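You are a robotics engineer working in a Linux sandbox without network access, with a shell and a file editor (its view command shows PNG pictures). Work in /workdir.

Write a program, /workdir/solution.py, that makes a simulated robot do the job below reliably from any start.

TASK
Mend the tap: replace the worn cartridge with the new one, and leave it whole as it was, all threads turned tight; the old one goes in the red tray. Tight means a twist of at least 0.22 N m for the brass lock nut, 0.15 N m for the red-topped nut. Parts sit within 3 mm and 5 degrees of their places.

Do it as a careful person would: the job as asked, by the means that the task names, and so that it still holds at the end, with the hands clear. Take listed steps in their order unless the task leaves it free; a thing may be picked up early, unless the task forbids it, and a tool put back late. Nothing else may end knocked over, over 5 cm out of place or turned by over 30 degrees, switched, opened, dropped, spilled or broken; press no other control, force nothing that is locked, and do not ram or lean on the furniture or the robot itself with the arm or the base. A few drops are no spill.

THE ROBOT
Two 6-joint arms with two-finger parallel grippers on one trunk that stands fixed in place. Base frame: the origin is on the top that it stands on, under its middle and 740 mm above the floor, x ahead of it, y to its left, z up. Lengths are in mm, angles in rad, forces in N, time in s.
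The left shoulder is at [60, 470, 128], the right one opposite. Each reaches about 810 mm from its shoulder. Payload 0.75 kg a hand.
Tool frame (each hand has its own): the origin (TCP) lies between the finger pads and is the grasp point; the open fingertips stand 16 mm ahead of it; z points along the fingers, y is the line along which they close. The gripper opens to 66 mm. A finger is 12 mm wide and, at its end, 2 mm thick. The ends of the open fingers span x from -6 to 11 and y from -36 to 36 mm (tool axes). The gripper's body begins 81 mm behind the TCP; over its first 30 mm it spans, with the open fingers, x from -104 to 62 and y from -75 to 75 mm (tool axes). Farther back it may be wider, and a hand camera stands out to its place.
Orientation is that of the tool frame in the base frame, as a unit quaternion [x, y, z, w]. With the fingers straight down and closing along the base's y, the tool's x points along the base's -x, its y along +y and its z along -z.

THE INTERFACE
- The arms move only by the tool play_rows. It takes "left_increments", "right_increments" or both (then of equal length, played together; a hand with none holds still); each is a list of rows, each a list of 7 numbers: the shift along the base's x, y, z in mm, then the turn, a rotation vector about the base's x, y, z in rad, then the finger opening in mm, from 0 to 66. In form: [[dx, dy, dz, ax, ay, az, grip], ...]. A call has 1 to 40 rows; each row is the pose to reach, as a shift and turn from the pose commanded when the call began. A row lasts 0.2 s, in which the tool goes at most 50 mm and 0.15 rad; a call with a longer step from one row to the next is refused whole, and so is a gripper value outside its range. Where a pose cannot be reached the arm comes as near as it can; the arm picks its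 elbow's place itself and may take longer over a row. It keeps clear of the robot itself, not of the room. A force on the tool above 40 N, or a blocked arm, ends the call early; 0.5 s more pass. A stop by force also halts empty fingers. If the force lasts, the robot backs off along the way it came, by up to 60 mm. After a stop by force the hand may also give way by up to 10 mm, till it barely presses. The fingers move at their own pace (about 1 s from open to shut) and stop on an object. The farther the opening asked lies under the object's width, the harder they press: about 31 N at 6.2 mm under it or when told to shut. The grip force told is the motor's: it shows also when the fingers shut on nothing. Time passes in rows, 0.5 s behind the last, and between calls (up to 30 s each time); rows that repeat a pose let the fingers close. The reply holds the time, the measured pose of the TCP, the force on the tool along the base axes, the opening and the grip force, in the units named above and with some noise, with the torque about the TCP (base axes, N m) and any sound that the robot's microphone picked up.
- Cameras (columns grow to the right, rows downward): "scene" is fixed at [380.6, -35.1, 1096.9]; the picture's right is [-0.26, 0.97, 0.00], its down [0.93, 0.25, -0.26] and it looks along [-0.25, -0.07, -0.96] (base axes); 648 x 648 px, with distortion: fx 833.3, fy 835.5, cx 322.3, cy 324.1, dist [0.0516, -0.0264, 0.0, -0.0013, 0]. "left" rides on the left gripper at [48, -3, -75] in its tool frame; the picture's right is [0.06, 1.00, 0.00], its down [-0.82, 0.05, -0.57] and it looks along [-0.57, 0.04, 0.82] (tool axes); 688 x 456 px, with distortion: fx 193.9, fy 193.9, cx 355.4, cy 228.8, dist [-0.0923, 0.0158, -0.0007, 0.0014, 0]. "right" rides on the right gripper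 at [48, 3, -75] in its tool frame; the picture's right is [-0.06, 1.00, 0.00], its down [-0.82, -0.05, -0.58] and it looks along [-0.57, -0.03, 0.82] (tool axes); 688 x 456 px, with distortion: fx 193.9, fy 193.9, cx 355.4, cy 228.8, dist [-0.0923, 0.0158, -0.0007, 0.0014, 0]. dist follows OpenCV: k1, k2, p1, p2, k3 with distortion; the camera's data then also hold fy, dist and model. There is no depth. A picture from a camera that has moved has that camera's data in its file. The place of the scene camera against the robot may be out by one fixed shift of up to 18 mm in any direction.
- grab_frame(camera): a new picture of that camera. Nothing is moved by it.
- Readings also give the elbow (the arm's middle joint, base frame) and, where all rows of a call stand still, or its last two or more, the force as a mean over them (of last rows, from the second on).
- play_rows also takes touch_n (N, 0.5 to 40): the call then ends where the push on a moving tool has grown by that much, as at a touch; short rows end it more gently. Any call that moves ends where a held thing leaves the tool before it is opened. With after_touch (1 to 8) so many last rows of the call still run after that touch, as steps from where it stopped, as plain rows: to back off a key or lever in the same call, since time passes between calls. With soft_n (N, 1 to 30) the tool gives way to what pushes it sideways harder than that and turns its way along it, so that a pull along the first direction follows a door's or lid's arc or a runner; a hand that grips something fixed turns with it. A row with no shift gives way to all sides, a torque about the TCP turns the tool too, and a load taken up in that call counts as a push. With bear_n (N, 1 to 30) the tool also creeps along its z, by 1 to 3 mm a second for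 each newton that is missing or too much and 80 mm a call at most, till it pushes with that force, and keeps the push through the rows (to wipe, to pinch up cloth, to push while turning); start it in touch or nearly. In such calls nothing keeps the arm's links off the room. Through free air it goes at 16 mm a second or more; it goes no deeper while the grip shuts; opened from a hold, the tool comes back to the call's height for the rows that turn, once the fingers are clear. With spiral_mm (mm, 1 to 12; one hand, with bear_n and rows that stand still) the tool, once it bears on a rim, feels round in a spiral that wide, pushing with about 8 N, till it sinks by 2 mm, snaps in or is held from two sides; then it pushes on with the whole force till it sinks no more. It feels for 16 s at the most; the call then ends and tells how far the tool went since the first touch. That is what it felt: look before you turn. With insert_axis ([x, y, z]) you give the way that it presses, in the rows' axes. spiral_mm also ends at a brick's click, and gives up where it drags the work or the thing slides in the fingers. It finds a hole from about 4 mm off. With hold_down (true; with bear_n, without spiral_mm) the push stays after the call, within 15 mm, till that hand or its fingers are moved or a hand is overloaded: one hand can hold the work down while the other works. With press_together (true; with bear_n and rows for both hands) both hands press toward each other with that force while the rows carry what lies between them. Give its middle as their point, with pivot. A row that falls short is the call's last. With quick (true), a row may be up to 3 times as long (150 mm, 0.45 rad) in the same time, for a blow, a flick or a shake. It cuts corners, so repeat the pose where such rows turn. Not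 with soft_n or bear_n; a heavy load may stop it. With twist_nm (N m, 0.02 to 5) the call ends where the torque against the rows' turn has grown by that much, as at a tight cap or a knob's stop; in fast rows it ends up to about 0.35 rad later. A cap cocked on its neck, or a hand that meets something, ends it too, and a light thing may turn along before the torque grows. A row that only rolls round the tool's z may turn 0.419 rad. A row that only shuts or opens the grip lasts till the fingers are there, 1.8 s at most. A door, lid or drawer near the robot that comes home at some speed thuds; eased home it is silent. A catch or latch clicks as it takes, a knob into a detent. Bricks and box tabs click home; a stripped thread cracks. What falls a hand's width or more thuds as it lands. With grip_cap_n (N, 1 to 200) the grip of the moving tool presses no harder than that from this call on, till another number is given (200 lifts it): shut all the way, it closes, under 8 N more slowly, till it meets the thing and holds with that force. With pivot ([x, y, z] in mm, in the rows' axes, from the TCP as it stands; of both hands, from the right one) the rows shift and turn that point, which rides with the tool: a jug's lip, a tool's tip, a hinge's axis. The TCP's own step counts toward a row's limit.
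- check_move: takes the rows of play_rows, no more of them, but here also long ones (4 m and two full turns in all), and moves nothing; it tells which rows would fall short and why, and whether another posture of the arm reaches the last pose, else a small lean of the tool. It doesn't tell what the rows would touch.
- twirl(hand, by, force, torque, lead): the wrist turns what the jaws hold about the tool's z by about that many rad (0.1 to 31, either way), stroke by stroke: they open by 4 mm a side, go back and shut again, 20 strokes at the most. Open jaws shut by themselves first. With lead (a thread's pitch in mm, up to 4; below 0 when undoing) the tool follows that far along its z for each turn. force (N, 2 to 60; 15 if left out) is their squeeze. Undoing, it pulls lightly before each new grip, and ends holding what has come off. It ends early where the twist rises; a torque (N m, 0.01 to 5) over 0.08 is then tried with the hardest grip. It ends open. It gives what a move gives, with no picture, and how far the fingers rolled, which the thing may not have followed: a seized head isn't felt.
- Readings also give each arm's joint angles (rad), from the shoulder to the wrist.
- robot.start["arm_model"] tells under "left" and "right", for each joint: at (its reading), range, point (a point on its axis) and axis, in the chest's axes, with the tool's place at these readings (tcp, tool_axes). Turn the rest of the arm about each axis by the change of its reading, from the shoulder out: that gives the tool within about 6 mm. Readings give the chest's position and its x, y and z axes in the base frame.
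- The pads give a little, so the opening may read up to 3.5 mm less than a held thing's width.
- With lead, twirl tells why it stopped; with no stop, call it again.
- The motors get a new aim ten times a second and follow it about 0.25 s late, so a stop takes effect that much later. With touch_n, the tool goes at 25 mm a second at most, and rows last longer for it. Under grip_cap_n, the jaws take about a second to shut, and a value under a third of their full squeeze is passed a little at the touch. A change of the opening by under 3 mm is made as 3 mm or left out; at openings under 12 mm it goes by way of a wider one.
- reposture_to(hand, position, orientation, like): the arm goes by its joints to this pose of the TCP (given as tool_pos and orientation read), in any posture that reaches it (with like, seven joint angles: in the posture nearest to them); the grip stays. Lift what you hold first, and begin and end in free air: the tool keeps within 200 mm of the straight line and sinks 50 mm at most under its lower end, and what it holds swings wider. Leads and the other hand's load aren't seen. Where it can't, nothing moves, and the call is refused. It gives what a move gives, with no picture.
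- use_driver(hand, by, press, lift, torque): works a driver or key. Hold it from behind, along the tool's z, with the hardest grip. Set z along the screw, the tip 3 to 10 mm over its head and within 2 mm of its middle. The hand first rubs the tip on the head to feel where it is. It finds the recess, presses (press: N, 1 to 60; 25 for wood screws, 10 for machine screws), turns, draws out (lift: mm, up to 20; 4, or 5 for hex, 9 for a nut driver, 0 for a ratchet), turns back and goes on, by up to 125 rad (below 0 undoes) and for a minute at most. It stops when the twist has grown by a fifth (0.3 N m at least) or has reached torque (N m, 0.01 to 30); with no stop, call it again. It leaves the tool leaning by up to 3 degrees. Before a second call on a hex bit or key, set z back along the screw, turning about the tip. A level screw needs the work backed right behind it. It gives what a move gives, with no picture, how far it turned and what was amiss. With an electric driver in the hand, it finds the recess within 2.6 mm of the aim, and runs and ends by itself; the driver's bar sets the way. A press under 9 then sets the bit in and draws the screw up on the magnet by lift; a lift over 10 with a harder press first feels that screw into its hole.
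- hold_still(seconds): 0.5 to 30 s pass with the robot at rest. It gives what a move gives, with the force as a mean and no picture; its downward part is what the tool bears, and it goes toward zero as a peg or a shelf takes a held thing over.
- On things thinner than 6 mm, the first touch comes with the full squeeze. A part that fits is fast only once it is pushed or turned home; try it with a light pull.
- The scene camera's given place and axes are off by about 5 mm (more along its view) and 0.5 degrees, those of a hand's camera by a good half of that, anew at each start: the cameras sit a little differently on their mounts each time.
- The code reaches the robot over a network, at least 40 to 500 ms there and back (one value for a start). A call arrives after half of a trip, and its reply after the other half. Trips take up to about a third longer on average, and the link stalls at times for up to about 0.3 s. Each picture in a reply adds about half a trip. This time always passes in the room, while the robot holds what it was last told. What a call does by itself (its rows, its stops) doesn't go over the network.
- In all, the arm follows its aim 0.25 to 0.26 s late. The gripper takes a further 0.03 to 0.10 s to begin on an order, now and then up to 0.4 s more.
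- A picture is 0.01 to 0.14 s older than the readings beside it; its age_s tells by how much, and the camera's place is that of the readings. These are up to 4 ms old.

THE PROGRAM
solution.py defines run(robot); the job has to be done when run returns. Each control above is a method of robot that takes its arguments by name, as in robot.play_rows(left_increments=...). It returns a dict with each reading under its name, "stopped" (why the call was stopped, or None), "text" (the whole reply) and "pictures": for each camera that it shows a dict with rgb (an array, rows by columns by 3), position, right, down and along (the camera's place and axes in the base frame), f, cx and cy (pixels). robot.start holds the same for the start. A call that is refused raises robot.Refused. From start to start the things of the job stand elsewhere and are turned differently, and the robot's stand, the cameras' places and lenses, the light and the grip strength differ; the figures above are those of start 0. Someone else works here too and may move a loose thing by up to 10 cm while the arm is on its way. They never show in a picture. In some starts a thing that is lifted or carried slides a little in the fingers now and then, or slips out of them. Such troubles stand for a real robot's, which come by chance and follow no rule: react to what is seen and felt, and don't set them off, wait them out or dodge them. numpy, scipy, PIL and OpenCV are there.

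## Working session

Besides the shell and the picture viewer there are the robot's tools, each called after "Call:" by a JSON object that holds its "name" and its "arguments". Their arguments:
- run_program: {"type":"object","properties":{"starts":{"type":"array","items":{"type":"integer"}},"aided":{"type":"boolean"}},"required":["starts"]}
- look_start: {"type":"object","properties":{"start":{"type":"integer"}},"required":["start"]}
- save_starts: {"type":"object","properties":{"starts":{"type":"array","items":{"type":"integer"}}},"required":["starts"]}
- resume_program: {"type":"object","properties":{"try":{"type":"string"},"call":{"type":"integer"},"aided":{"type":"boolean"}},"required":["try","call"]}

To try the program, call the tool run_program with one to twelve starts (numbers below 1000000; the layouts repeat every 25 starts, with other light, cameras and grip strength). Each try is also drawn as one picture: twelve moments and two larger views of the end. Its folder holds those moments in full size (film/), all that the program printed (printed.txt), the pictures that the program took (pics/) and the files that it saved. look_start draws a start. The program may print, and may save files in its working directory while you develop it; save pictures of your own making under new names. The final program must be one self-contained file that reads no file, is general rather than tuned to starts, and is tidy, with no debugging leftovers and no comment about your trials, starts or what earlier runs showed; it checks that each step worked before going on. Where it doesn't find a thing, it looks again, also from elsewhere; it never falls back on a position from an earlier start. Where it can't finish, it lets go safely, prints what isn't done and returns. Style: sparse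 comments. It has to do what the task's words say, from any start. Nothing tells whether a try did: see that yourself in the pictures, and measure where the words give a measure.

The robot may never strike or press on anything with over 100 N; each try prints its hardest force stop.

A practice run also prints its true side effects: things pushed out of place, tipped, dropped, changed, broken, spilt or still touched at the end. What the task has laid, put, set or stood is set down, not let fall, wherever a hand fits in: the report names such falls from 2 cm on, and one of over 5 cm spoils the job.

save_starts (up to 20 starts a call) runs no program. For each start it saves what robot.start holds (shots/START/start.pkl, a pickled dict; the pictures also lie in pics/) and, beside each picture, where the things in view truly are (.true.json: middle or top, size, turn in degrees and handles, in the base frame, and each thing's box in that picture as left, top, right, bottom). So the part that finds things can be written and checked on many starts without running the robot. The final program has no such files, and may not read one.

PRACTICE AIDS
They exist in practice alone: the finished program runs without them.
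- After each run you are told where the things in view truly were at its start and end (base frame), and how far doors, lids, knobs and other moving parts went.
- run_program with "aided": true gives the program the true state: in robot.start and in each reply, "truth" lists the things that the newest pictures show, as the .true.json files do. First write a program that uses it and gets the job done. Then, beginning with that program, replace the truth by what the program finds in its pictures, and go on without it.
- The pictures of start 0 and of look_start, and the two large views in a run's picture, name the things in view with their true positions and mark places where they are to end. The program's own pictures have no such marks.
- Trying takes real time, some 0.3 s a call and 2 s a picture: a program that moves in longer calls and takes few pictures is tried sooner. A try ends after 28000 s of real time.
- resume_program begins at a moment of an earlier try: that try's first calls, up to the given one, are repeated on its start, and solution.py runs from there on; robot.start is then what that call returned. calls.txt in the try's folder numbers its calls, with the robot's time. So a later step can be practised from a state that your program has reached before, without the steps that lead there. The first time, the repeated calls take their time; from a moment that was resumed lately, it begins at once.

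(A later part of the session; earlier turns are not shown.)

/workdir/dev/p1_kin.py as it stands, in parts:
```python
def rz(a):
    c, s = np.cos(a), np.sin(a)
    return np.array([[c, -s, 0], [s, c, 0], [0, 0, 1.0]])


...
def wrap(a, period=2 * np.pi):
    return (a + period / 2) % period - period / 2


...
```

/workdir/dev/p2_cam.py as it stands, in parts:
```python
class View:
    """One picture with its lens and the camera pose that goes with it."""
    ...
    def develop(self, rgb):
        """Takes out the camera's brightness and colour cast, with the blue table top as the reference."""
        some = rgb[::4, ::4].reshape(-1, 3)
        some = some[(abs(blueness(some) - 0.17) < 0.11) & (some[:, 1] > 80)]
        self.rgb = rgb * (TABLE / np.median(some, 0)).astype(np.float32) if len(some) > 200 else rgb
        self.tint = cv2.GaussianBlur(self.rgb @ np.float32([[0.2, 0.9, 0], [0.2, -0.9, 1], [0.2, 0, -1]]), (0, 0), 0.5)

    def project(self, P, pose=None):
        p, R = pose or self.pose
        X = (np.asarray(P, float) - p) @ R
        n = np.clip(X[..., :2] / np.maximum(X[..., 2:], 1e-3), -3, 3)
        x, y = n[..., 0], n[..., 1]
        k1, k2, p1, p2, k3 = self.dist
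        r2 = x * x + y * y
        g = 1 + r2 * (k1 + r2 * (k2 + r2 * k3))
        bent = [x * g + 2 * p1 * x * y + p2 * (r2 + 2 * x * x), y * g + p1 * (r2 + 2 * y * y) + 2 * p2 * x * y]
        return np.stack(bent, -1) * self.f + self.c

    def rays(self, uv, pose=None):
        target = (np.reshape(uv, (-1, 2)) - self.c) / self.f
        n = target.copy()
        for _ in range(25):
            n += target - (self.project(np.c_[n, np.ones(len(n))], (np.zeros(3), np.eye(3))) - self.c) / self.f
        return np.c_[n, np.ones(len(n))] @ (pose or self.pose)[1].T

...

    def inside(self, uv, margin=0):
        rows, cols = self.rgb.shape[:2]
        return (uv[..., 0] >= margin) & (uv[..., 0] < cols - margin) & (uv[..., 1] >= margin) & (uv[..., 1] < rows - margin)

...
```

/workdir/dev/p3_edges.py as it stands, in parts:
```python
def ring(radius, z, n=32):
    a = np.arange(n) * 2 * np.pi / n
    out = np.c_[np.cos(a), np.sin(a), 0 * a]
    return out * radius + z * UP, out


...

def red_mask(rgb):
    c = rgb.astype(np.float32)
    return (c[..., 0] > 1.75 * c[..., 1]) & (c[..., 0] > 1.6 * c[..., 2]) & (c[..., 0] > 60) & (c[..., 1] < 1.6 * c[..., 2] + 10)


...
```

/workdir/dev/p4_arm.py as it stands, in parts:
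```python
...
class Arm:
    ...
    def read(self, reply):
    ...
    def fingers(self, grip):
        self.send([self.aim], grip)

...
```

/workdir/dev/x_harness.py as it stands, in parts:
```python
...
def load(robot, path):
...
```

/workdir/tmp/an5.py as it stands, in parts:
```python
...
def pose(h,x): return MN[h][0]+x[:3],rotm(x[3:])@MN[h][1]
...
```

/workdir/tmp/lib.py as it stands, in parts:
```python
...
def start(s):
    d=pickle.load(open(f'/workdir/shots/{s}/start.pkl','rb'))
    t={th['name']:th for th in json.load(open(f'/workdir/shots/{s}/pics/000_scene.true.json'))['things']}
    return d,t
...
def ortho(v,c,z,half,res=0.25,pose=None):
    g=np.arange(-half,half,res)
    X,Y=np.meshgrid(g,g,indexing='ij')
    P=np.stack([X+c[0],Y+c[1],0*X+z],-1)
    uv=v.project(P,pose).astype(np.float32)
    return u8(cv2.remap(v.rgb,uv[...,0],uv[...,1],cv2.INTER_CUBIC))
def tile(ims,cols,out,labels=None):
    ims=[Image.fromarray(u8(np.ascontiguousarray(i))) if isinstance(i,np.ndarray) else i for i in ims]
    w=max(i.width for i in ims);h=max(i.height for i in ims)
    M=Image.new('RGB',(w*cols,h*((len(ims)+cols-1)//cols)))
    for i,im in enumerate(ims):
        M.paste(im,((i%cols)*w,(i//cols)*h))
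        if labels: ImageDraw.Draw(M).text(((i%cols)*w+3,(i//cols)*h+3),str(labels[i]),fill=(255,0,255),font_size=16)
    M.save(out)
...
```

View /workdir/tmp/a.png

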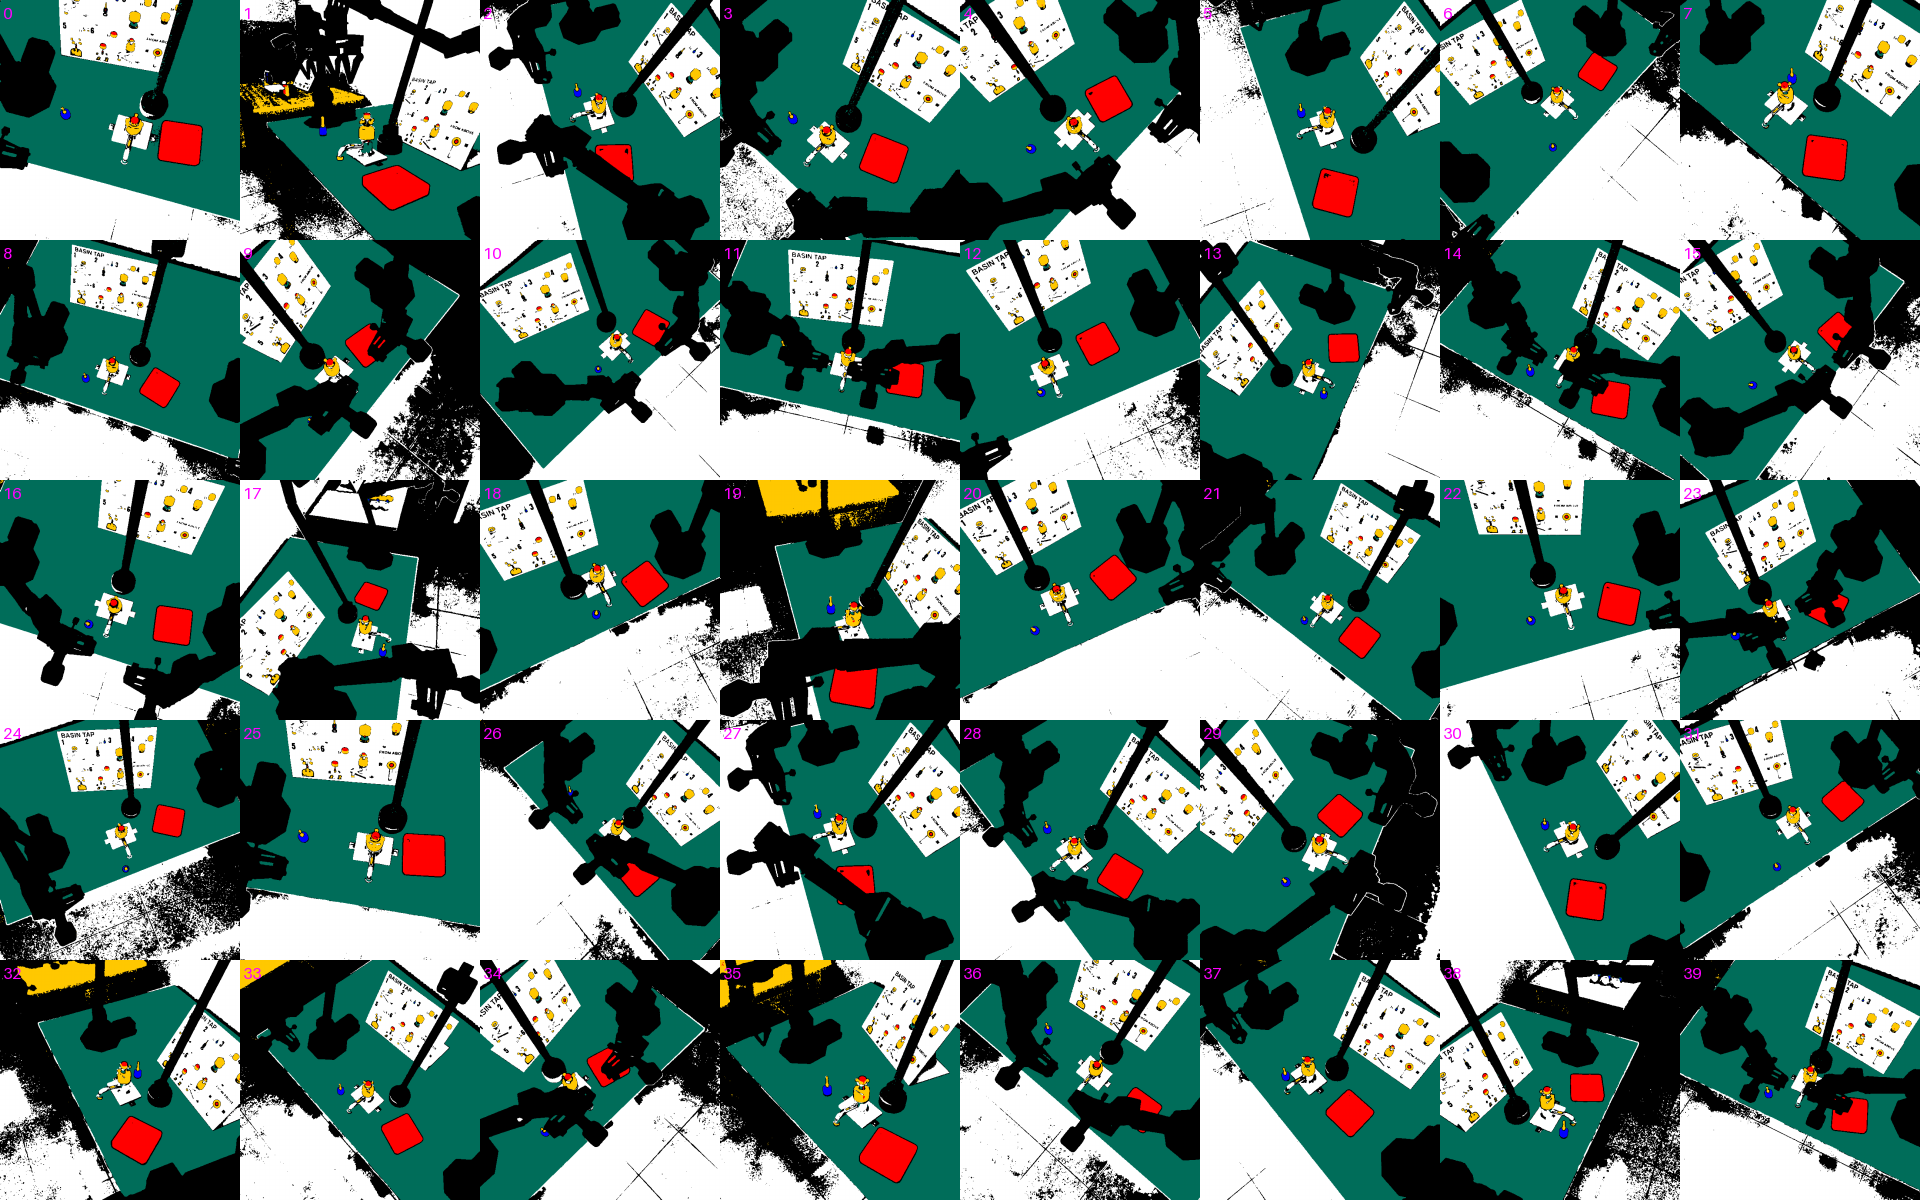

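View /workdir/tmp/b.png

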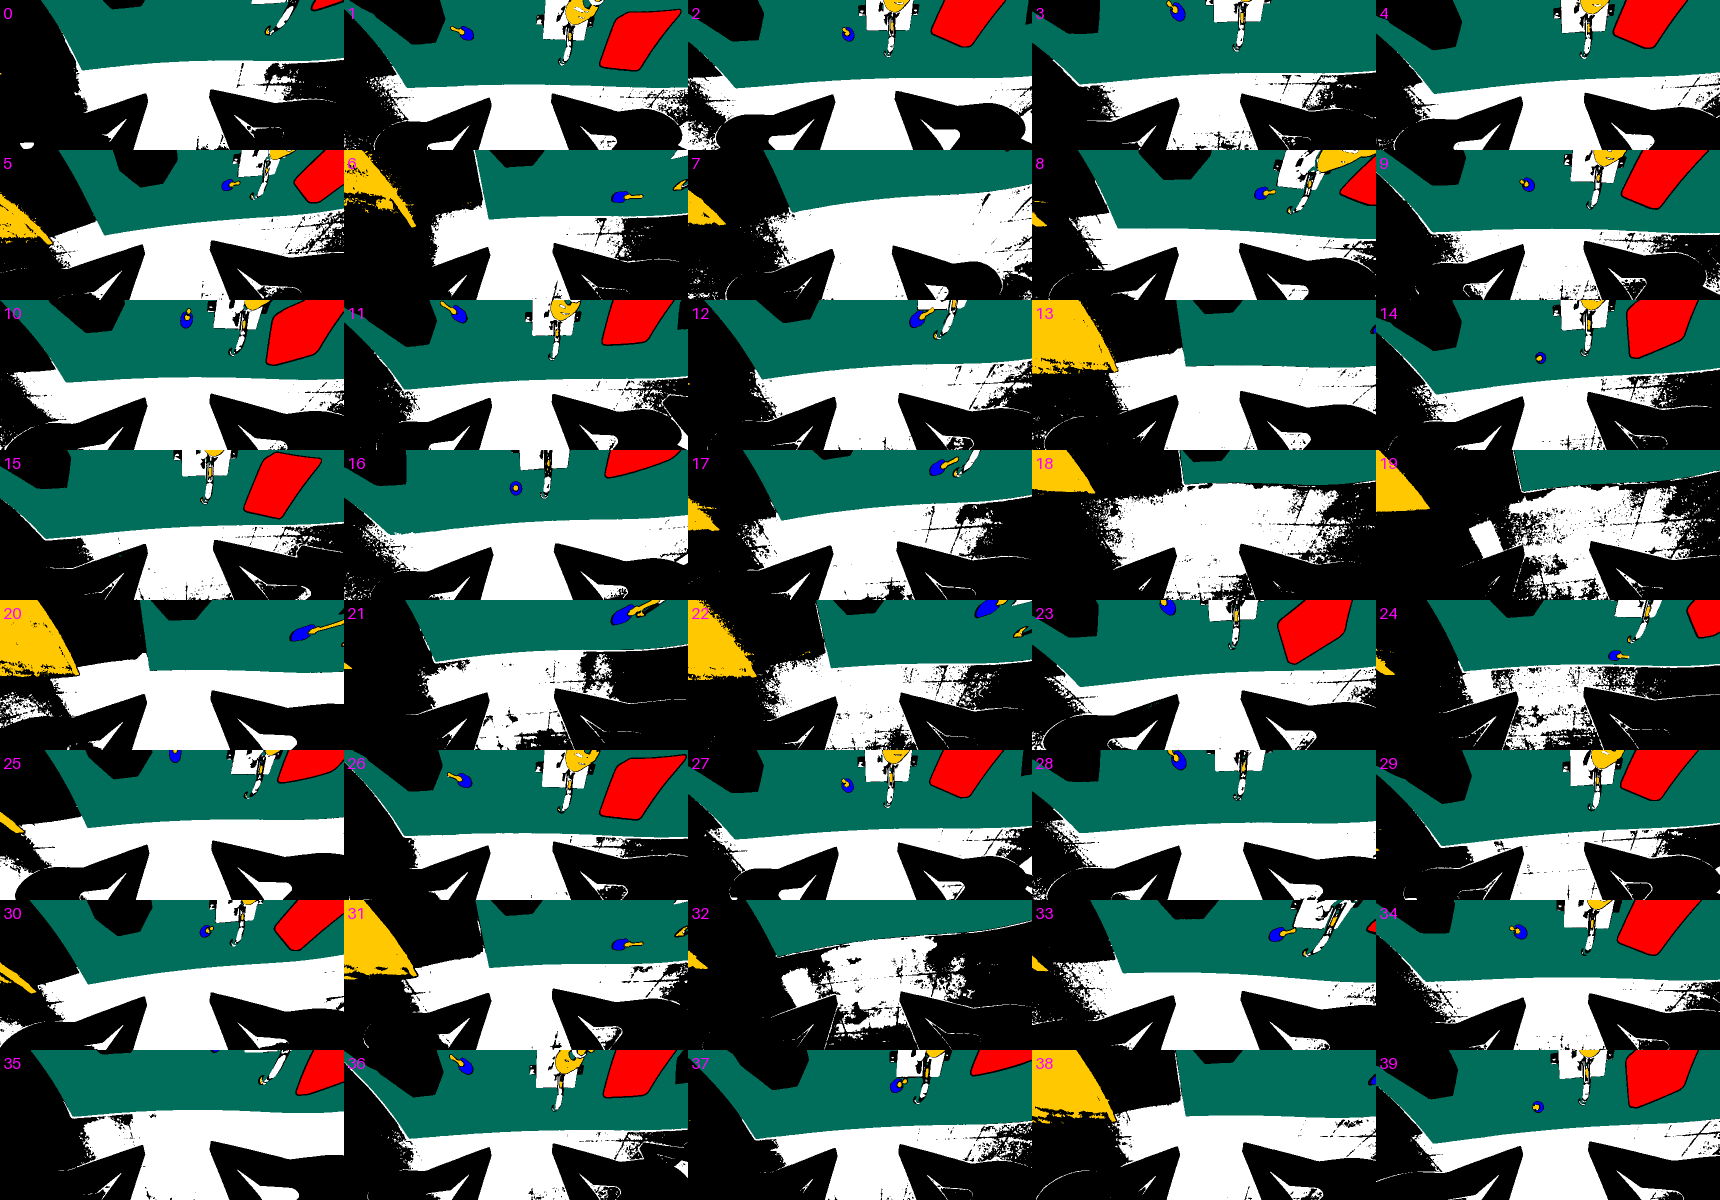

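```bash
cd /workdir; cp -r dev dev_explore; python3 - <<'EOF'
import pickle
d=pickle.load(open('shots/0/start.pkl','rb'))
for h in ('right','left'):
    m=d['arm_model'][h]
    print(type(m), m.keys() if isinstance(m,dict) else len(m))
    print(str(m)[:1100])
print(d.keys())
EOF
cat > dev/p0_const.py <<'EOF'
"""Replaces the tap's cartridge: strips the tap, swaps the cartridge and builds the tap up again."""
import cv2
import numpy as np
from scipy import ndimage as ndi
from scipy.optimize import least_squares
from scipy.spatial.transform import Rotation as Rot

SIDE = {'right': 1.0, 'left': -1.0}
UP = np.array([0.0, 0.0, 1.0])
TOOL_LENGTH = 199.7
WRIST_REACH = 588.0
STIFFNESS = np.array([70.0, 160.0, 165.0, 80.0, 75.0, 21.0])
LAG = np.array([[-0.39, -1.85, -1.55, -0.09, -0.12, -0.13], [0.39, 1.1, 1.2, 0.09, 0.12, 0.13]]) / STIFFNESS

TABLE = np.array([114.0, 134.0, 156.0])
PLATE = (49.5, 64.5, 13.5)
RED_RIM = (11.75, 165.3)
STEM_TOP = 164.0
CELL = 5.0


class Trouble(Exception):
    """A step failed and the job cannot go on."""


class Dropped(Trouble):
    """The held part has left the fingers."""
EOF
python3 - <<'EOF'
s=open('/workdir/dev/p2_cam.py').read()
s=s.replace("""[0.2, 0, -1]]), (0, 0), 0.5)
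""","""[0.2, 0, -1]]), (0, 0), 0.5)
        r, g, b = np.moveaxis(cv2.GaussianBlur(self.rgb, (0, 0), 0.7) + 1, -1, 0)
        red = (r > 1.75 * g) & (r > 1.6 * b) & (r > 50)
        self.colours = {
            'red': red,
            'brass': (b < 0.8 * g) & (r > 0.95 * g) & (r > 40) & ~red,
            'blue': (r < 0.55 * b) & (g < 0.72 * b) & (b > 55),
            'white': (abs(np.log(r / b)) < 0.17) & (g > 140),
            'table': (abs(np.log(r / g) + 0.16) < 0.09) & (abs(np.log(b / g) - 0.15) < 0.08) & (g > 55)}
""")
s=s.replace("r2 = x * x + y * y\n","r2 = np.minimum(x * x + y * y, 1.5 * ((self.c / self.f) ** 2).sum())\n")
a=s.index("    def rays(");b=s.index("    def inside(")
s=s[:a]+s[b:]
s+='''
    def shows(self, colour, P):
        """Which of these points look that colour."""
        uv = np.rint(self.project(P)).astype(int)
        inside = self.inside(uv)
        return inside & self.colours[colour][uv[..., 1] * inside, uv[..., 0] * inside]
'''
open('/workdir/dev/p2_cam.py','w').write(s)
s=open('/workdir/dev/p3_edges.py').read()
s=s[:s.index("\n\ndef red_mask")]
open('/workdir/dev/p3_edges.py','w').write(s)
EOF
cat > dev/p3c_search.py <<'EOF'


def lattice(middle, half, step):
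    """A square of level points round middle."""
    g = np.arange(-half, half + 1e-6, step)
    return np.stack(np.meshgrid(g, g, [0.0], indexing='ij'), -1)[:, :, 0] + middle


def corners(x, y, z):
    return np.array([[a * x, b * y, z] for a in (1, -1) for b in (1, -1)], float)


def likeness(view, marks, places, R):
    """How well the coloured marks of a thing standing at each place agree with the picture, from 0 to 1."""
    shares = [view.shows(colour, places[:, None] + P @ R.T).mean(1) for colour, P in marks]
    return np.prod(np.array(shares) + 0.01, 0) ** (1 / len(marks))


def guesses(view, marks, places, turns=(0.0,), apart=25.0, most=3):
    """The likeliest places and turns for a thing with these marks, best first, each with its likeness."""
    places = places.reshape(-1, 3)
    colour, P = marks[0]
    places = places[view.shows(colour, places[:, None] + P[::3]).mean(1) > 0.3]
    scores = np.array([likeness(view, marks, places, rz(turn)) for turn in turns])
    found = []
    while len(found) < most and scores.size and scores.max() > 0.3:
        k, best = np.unravel_index(scores.argmax(), scores.shape)
        near = np.linalg.norm(places - places[best], axis=1) < apart
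        weight = np.maximum(scores - 0.93 * scores.max(), 0) * near
        weight /= weight.sum()
        turn = turns[k] + weight.sum(1) @ np.clip(wrap(np.array(turns) - turns[k]), -0.3, 0.3)
        found.append((weight.sum(0) @ places, turn, scores.max()))
        scores[:, near] = 0
    return found


def widest(mask, places):
    """The middle and radius of the largest disc in a mask over a lattice."""
    room = ndi.distance_transform_edt(np.pad(mask, 1))[1:-1, 1:-1] * CELL
    best = np.unravel_index(room.argmax(), room.shape)
    near = np.linalg.norm(places - places[best], axis=2) < 30
    return places[near & (room >= room.max() - 3)].mean(0), room.max()


TAP_MARKS = [
    ('brass', ring(19, 103, 12)[0]),
    ('white', np.vstack([corners(43, 58, 13.5), corners(43, 35, 13.5), corners(22, 58, 13.5)])),
    ('table', np.vstack([corners(61, 56, 0), corners(61, 35, 0), corners(42, 77, 0), corners(25, 77, 0)])),
    ('white', np.array([[x, 0, 45.0] for x in (60, 70, 80, 90, 100)] + [[0, -73, 3], [0, 73, 3]]))]
RED_MARK = ('red', ring(5, 166, 6)[0])
EOF
cat > tmp/a4.py <<'EOF'
exec(open('/workdir/tmp/lib.py').read())
T=np.arange(-np.pi,np.pi-1e-6,np.pi/18)
for s in range(40):
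    d,t=start(s); t0=time.time()
    v=View(d['pictures']['scene'])
    g=guesses(v,[RED_MARK]+TAP_MARKS,lattice([100,0,0],450,4),T,apart=60)
    tap=np.array(t['cross handle']['centre'][:2])
    print(s,[(np.round(p[:2]-tap).tolist(),round(float(np.degrees(a))),round(float(q),2)) for p,a,q in g],'%.1fs'%(time.time()-t0))
EOF
python3 tmp/a4.py
```

```text
<class 'dict'> dict_keys(['at', 'range', 'point', 'axis', 'slides', 'tcp', 'tool_axes'])
{'at': [0.46408, -0.1583, 0.0, 1.52786, -0.00105, 1.79263, 0.46164], 'range': [[-3.05433, 3.05433], [-1.81514, 1.22173], [0.0, 0.0], [0.03491, 3.10669], [-3.05433, 3.05433], [-1.8326, 2.19911], [-3.05433, 3.05433]], 'point': [[60.0, -470.0, -48.0], [60.0, -470.0, 0.0], [60.0, -470.0, 0.0], [70.3, -464.8, 305.7], [245.6, -377.1, 345.6], [333.2, -333.3, 365.6], [331.3, -334.3, 260.9]], 'axis': [[0.0, 0.0, 1.0], [-0.4476, 0.8942, 0.0], [0.0, 0.0, 0.0], [-0.4476, 0.8942, 0.0], [0.8762, 0.4385, 0.1999], [-0.4474, 0.8943, -0.001], [-0.0181, -0.0101, -0.9998]], 'slides': [False, False, False, False, False, False, False], 'tcp': [329.7, -335.3, 165.9], 'tool_axes': [[-0.9999, -0.0013, 0.0173], [-0.0015, 0.9999, -0.0101], [-0.0173, -0.0101, -0.9998]]}
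<class 'dict'> dict_keys(['at', 'range', 'point', 'axis', 'slides', 'tcp', 'tool_axes'])
{'at': [0.00157, -0.04643, 0.0, 1.4282, -0.0007, 1.77971, -0.00733], 'range': [[-3.05433, 3.05433], [-1.81514, 1.22173], [0.0, 0.0], [0.03491, 3.10669], [-3.05433, 3.05433], [-1.8326, 2.19911], [-3.05433, 3.05433]], 'point': [[60.0, 470.0, -48.0], [60.0, 470.0, 0.0], [60.0, 470.0, 0.0], [105.6, 469.9, 302.5], [302.0, 469.6, 340.0], [400.2, 469.5, 358.8], [398.2, 469.5, 254.1]], 'axis': [[0.0, 0.0, -1.0], [0.0016, 1.0, 0.0], [0.0, 0.0, 0.0], [0.0016, 1.0, 0.0], [-0.9822, 0.0016, -0.1879], [0.0015, 1.0, 0.0006], [0.02, -0.0007, 0.9998]], 'slides': [False, False, False, False, False, False, False], 'tcp': [396.3, 469.6, 159.1], 'tool_axes': [[-0.9998, 0.008, 0.0192], [0.008, 1.0, 0.0005], [-0.0192, 0.0007, -0.9998]]}
dict_keys(['stopped', 'text', 't', 'left_tool_pos', 'left_orientation', 'left_ft_force', 'left_ft_torque', 'left_opening', 'left_grip_force', 'left_joint angles', 'left_elbow', 'right_tool_pos', 'right_orientation', 'right_ft_force', 'right_ft_torque', 'right_opening', 'right_grip_force', 'right_joint angles', 'right_elbow', 'chest position', 'chest axes', 'pictures', 'arm_model'])
0 [([11.0, -4.0], 0, 0.88), ([-261.0, -81.0], 176, 0.5), ([-246.0, -157.0], 126, 0.47)] 0.2s
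1 [([-7.0, -30.0], 16, 0.79), ([-160.0, 122.0], 81, 0.52)] 0.1s
2 [([-0.0, -16.0], 0, 0.86), ([-295.0, 42.0], -165, 0.51), ([-293.0, 145.0], -88, 0.44)] 0.1s
3 [([5.0, 2.0], 0, 0.91), ([-321.0, 88.0], -181, 0.51), ([-334.0, 22.0], 100, 0.45)] 0.1s
4 [([-4.0, -1.0], 0, 0.93), ([-273.0, 182.0], -170, 0.43), ([-294.0, -6.0], 125, 0.43)] 0.1s
5 [([4.0, 2.0], 1, 0.85), ([-261.0, -66.0], -99, 0.37), ([-289.0, 114.0], -158, 0.35)] 0.1s
6 [([5.0, -1.0], 0, 0.89), ([-272.0, -104.0], -173, 0.48), ([-241.0, -136.0], -178, 0.46)] 0.1s
7 [([-12.0, -20.0], 3, 0.83), ([-249.0, 166.0], -180, 0.56), ([-221.0, 260.0], -103, 0.39)] 0.1s
8 [([-12.0, -2.0], 0, 0.89), ([-345.0, -67.0], -175, 0.51), ([-361.0, -134.0], -123, 0.46)] 0.1s
9 [([-7.0, 1.0], -171, 0.55), ([-289.0, 126.0], 99, 0.51)] 0.1s
10 [([3.0, 9.0], 0, 0.89), ([-318.0, -176.0], -175, 0.52), ([-303.0, -103.0], -186, 0.47)] 0.1s
11 [([-5.0, 2.0], 0, 0.81), ([-241.0, -40.0], -175, 0.46), ([-236.0, -116.0], -76, 0.44)] 0.1s
12 [([-2.0, -9.0], 0, 0.89), ([-302.0, 140.0], -175, 0.51), ([-312.0, 78.0], -178, 0.46)] 0.1s
13 [([1.0, 13.0], 0, 0.83), ([-233.0, -71.0], -152, 0.41), ([-275.0, -16.0], -152, 0.4)] 0.1s
14 [([3.0, 2.0], 0, 0.62), ([-233.0, 136.0], 170, 0.53), ([-265.0, 72.0], 158, 0.41)] 0.1s
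15 [([-12.0, 7.0], 0, 0.93), ([-333.0, -28.0], -135, 0.47), ([-371.0, 20.0], -130, 0.39)] 0.1s
16 [([0.0, 8.0], 0, 0.93), ([-354.0, 90.0], 172, 0.49), ([-325.0, 182.0], 138, 0.47)] 0.1s
17 [([1.0, 14.0], 1, 0.86), ([-294.0, -104.0], 109, 0.48), ([-5.0, 81.0], -73, 0.37)] 0.1s
18 [([2.0, -6.0], 0, 0.78), ([-149.0, -190.0], 173, 0.53), ([-149.0, -2.0], 138, 0.46)] 0.1s
19 [([-286.0, -54.0], -147, 0.5), ([-5.0, -9.0], -89, 0.49), ([-281.0, 9.0], -95, 0.44)] 0.1s
20 [([5.0, 2.0], 0, 0.87), ([-257.0, 42.0], -176, 0.5), ([-245.0, 136.0], -177, 0.42)] 0.1s
21 [([-8.0, 3.0], 0, 0.9), ([-311.0, -66.0], 177, 0.46), ([-323.0, 13.0], -98, 0.42)] 0.1s
22 [([6.0, -1.0], 0, 0.94), ([-305.0, 0.0], 160, 0.47), ([-256.0, 82.0], -153, 0.45)] 0.1s
23 [([1.0, -2.0], -175, 0.51), ([-242.0, 126.0], -177, 0.49), ([-245.0, 162.0], -170, 0.46)] 0.1s
24 [([1.0, -1.0], 0, 0.9), ([-258.0, 2.0], 149, 0.49), ([-293.0, 46.0], -184, 0.47)] 0.1s
25 [([3.0, 3.0], 0, 0.86), ([-270.0, -73.0], -183, 0.51), ([-223.0, -164.0], -184, 0.48)] 0.1s
26 [([8.0, -10.0], -175, 0.5), ([-217.0, 98.0], -142, 0.49), ([-189.0, 189.0], 148, 0.44)] 0.1s
27 [([0.0, -12.0], 0, 0.88), ([-299.0, 48.0], -167, 0.49), ([-301.0, -25.0], -107, 0.41)] 0.1s
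28 [([7.0, -7.0], 0, 0.83), ([-330.0, 85.0], -176, 0.51), ([-279.0, -1.0], 112, 0.46)] 0.1s
29 [([-2.0, 4.0], 0, 0.89), ([-287.0, -16.0], -132, 0.47), ([-333.0, 38.0], 179, 0.43)] 0.1s
30 [([2.0, -10.0], 0, 0.91), ([-326.0, -84.0], -87, 0.45), ([-321.0, -14.0], -120, 0.4)] 0.1s
31 [([0.0, -0.0], 0, 0.9), ([-240.0, -133.0], -139, 0.46), ([-292.0, -92.0], -89, 0.42)] 0.1s
32 [([-4.0, -5.0], 55, 0.79), ([-240.0, 201.0], 171, 0.5), ([-197.0, 133.0], 103, 0.41)] 0.1s
33 [([9.0, 2.0], 0, 0.87), ([-324.0, -56.0], -114, 0.46), ([-277.0, -134.0], -123, 0.45)] 0.1s
34 [([-16.0, 9.0], -173, 0.51), ([-295.0, 133.0], 98, 0.47), ([-229.0, 46.0], 160, 0.37)] 0.1s
35 [([3.0, -9.0], 1, 0.78), ([-300.0, -126.0], -118, 0.47), ([-272.0, -66.0], -159, 0.39)] 0.1s
36 [([-7.0, -5.0], 0, 0.9), ([-222.0, -131.0], -118, 0.48), ([-251.0, -48.0], -165, 0.47)] 0.1s
37 [([6.0, -8.0], 0, 0.83), ([-288.0, 169.0], -170, 0.53), ([-228.0, 89.0], 132, 0.45)] 0.1s
38 [([-1.0, 16.0], -1, 0.83), ([-252.0, -40.0], -151, 0.4), ([-193.0, -92.0], 135, 0.35)] 0.1s
39 [([4.0, -3.0], 0, 0.68), ([-236.0, 127.0], 170, 0.53), ([-261.0, 62.0], 90, 0.45)] 0.1s
```

```bash
cd /workdir; cat > tmp/a5.py <<'EOF'
exec(open('/workdir/tmp/lib.py').read())
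ims=[]
for s in (32,7,1):
    d,t=start(s); v=View(d['pictures']['scene']); c=t['cross handle']['centre']; print(t['cross handle'],t['gold dome cover'],v.pose[0])
    ims.append(ortho(v,c,13.5,150,0.6))
tile(ims,3,'/workdir/tmp/a.png')
EOF
python3 tmp/a5.py
```

```text
{'name': 'cross handle', 'centre': [115.0, -100.0, 138.0], 'size': [59.0, 59.0, 28.0], 'yaw': 90.0, 'tilt': 0, 'foot_top_z': [124.0, 152.0], 'box': [316, 278, 354, 309]} {'name': 'gold dome cover', 'centre': [115.0, -100.0, 99.0], 'size': [57.0, 57.0, 40.0], 'yaw': 90.0, 'tilt': 0, 'foot_top_z': [79.0, 119.0], 'box': [316, 296, 354, 336]} [464.7 563.  916.9]
{'name': 'cross handle', 'centre': [115.0, -100.0, 138.0], 'size': [59.0, 59.0, 28.0], 'yaw': 90.0, 'tilt': 0, 'foot_top_z': [124.0, 152.0], 'box': [263, 220, 304, 259]} {'name': 'gold dome cover', 'centre': [115.0, -100.0, 99.0], 'size': [57.0, 57.0, 40.0], 'yaw': 90.0, 'tilt': 0, 'foot_top_z': [79.0, 119.0], 'box': [262, 234, 307, 281]} [ 460.9  244.9 1091.2]
{'name': 'cross handle', 'centre': [115.0, 0.0, 138.0], 'size': [59.0, 59.0, 28.0], 'yaw': 90.0, 'tilt': 0, 'foot_top_z': [124.0, 152.0], 'box': [322, 317, 362, 342]} {'name': 'gold dome cover', 'centre': [115.0, 0.0, 99.0], 'size': [57.0, 57.0, 40.0], 'yaw': 90.0, 'tilt': 0, 'foot_top_z': [79.0, 119.0], 'box': [321, 338, 363, 378]} [592.8 646.  394.8]
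```

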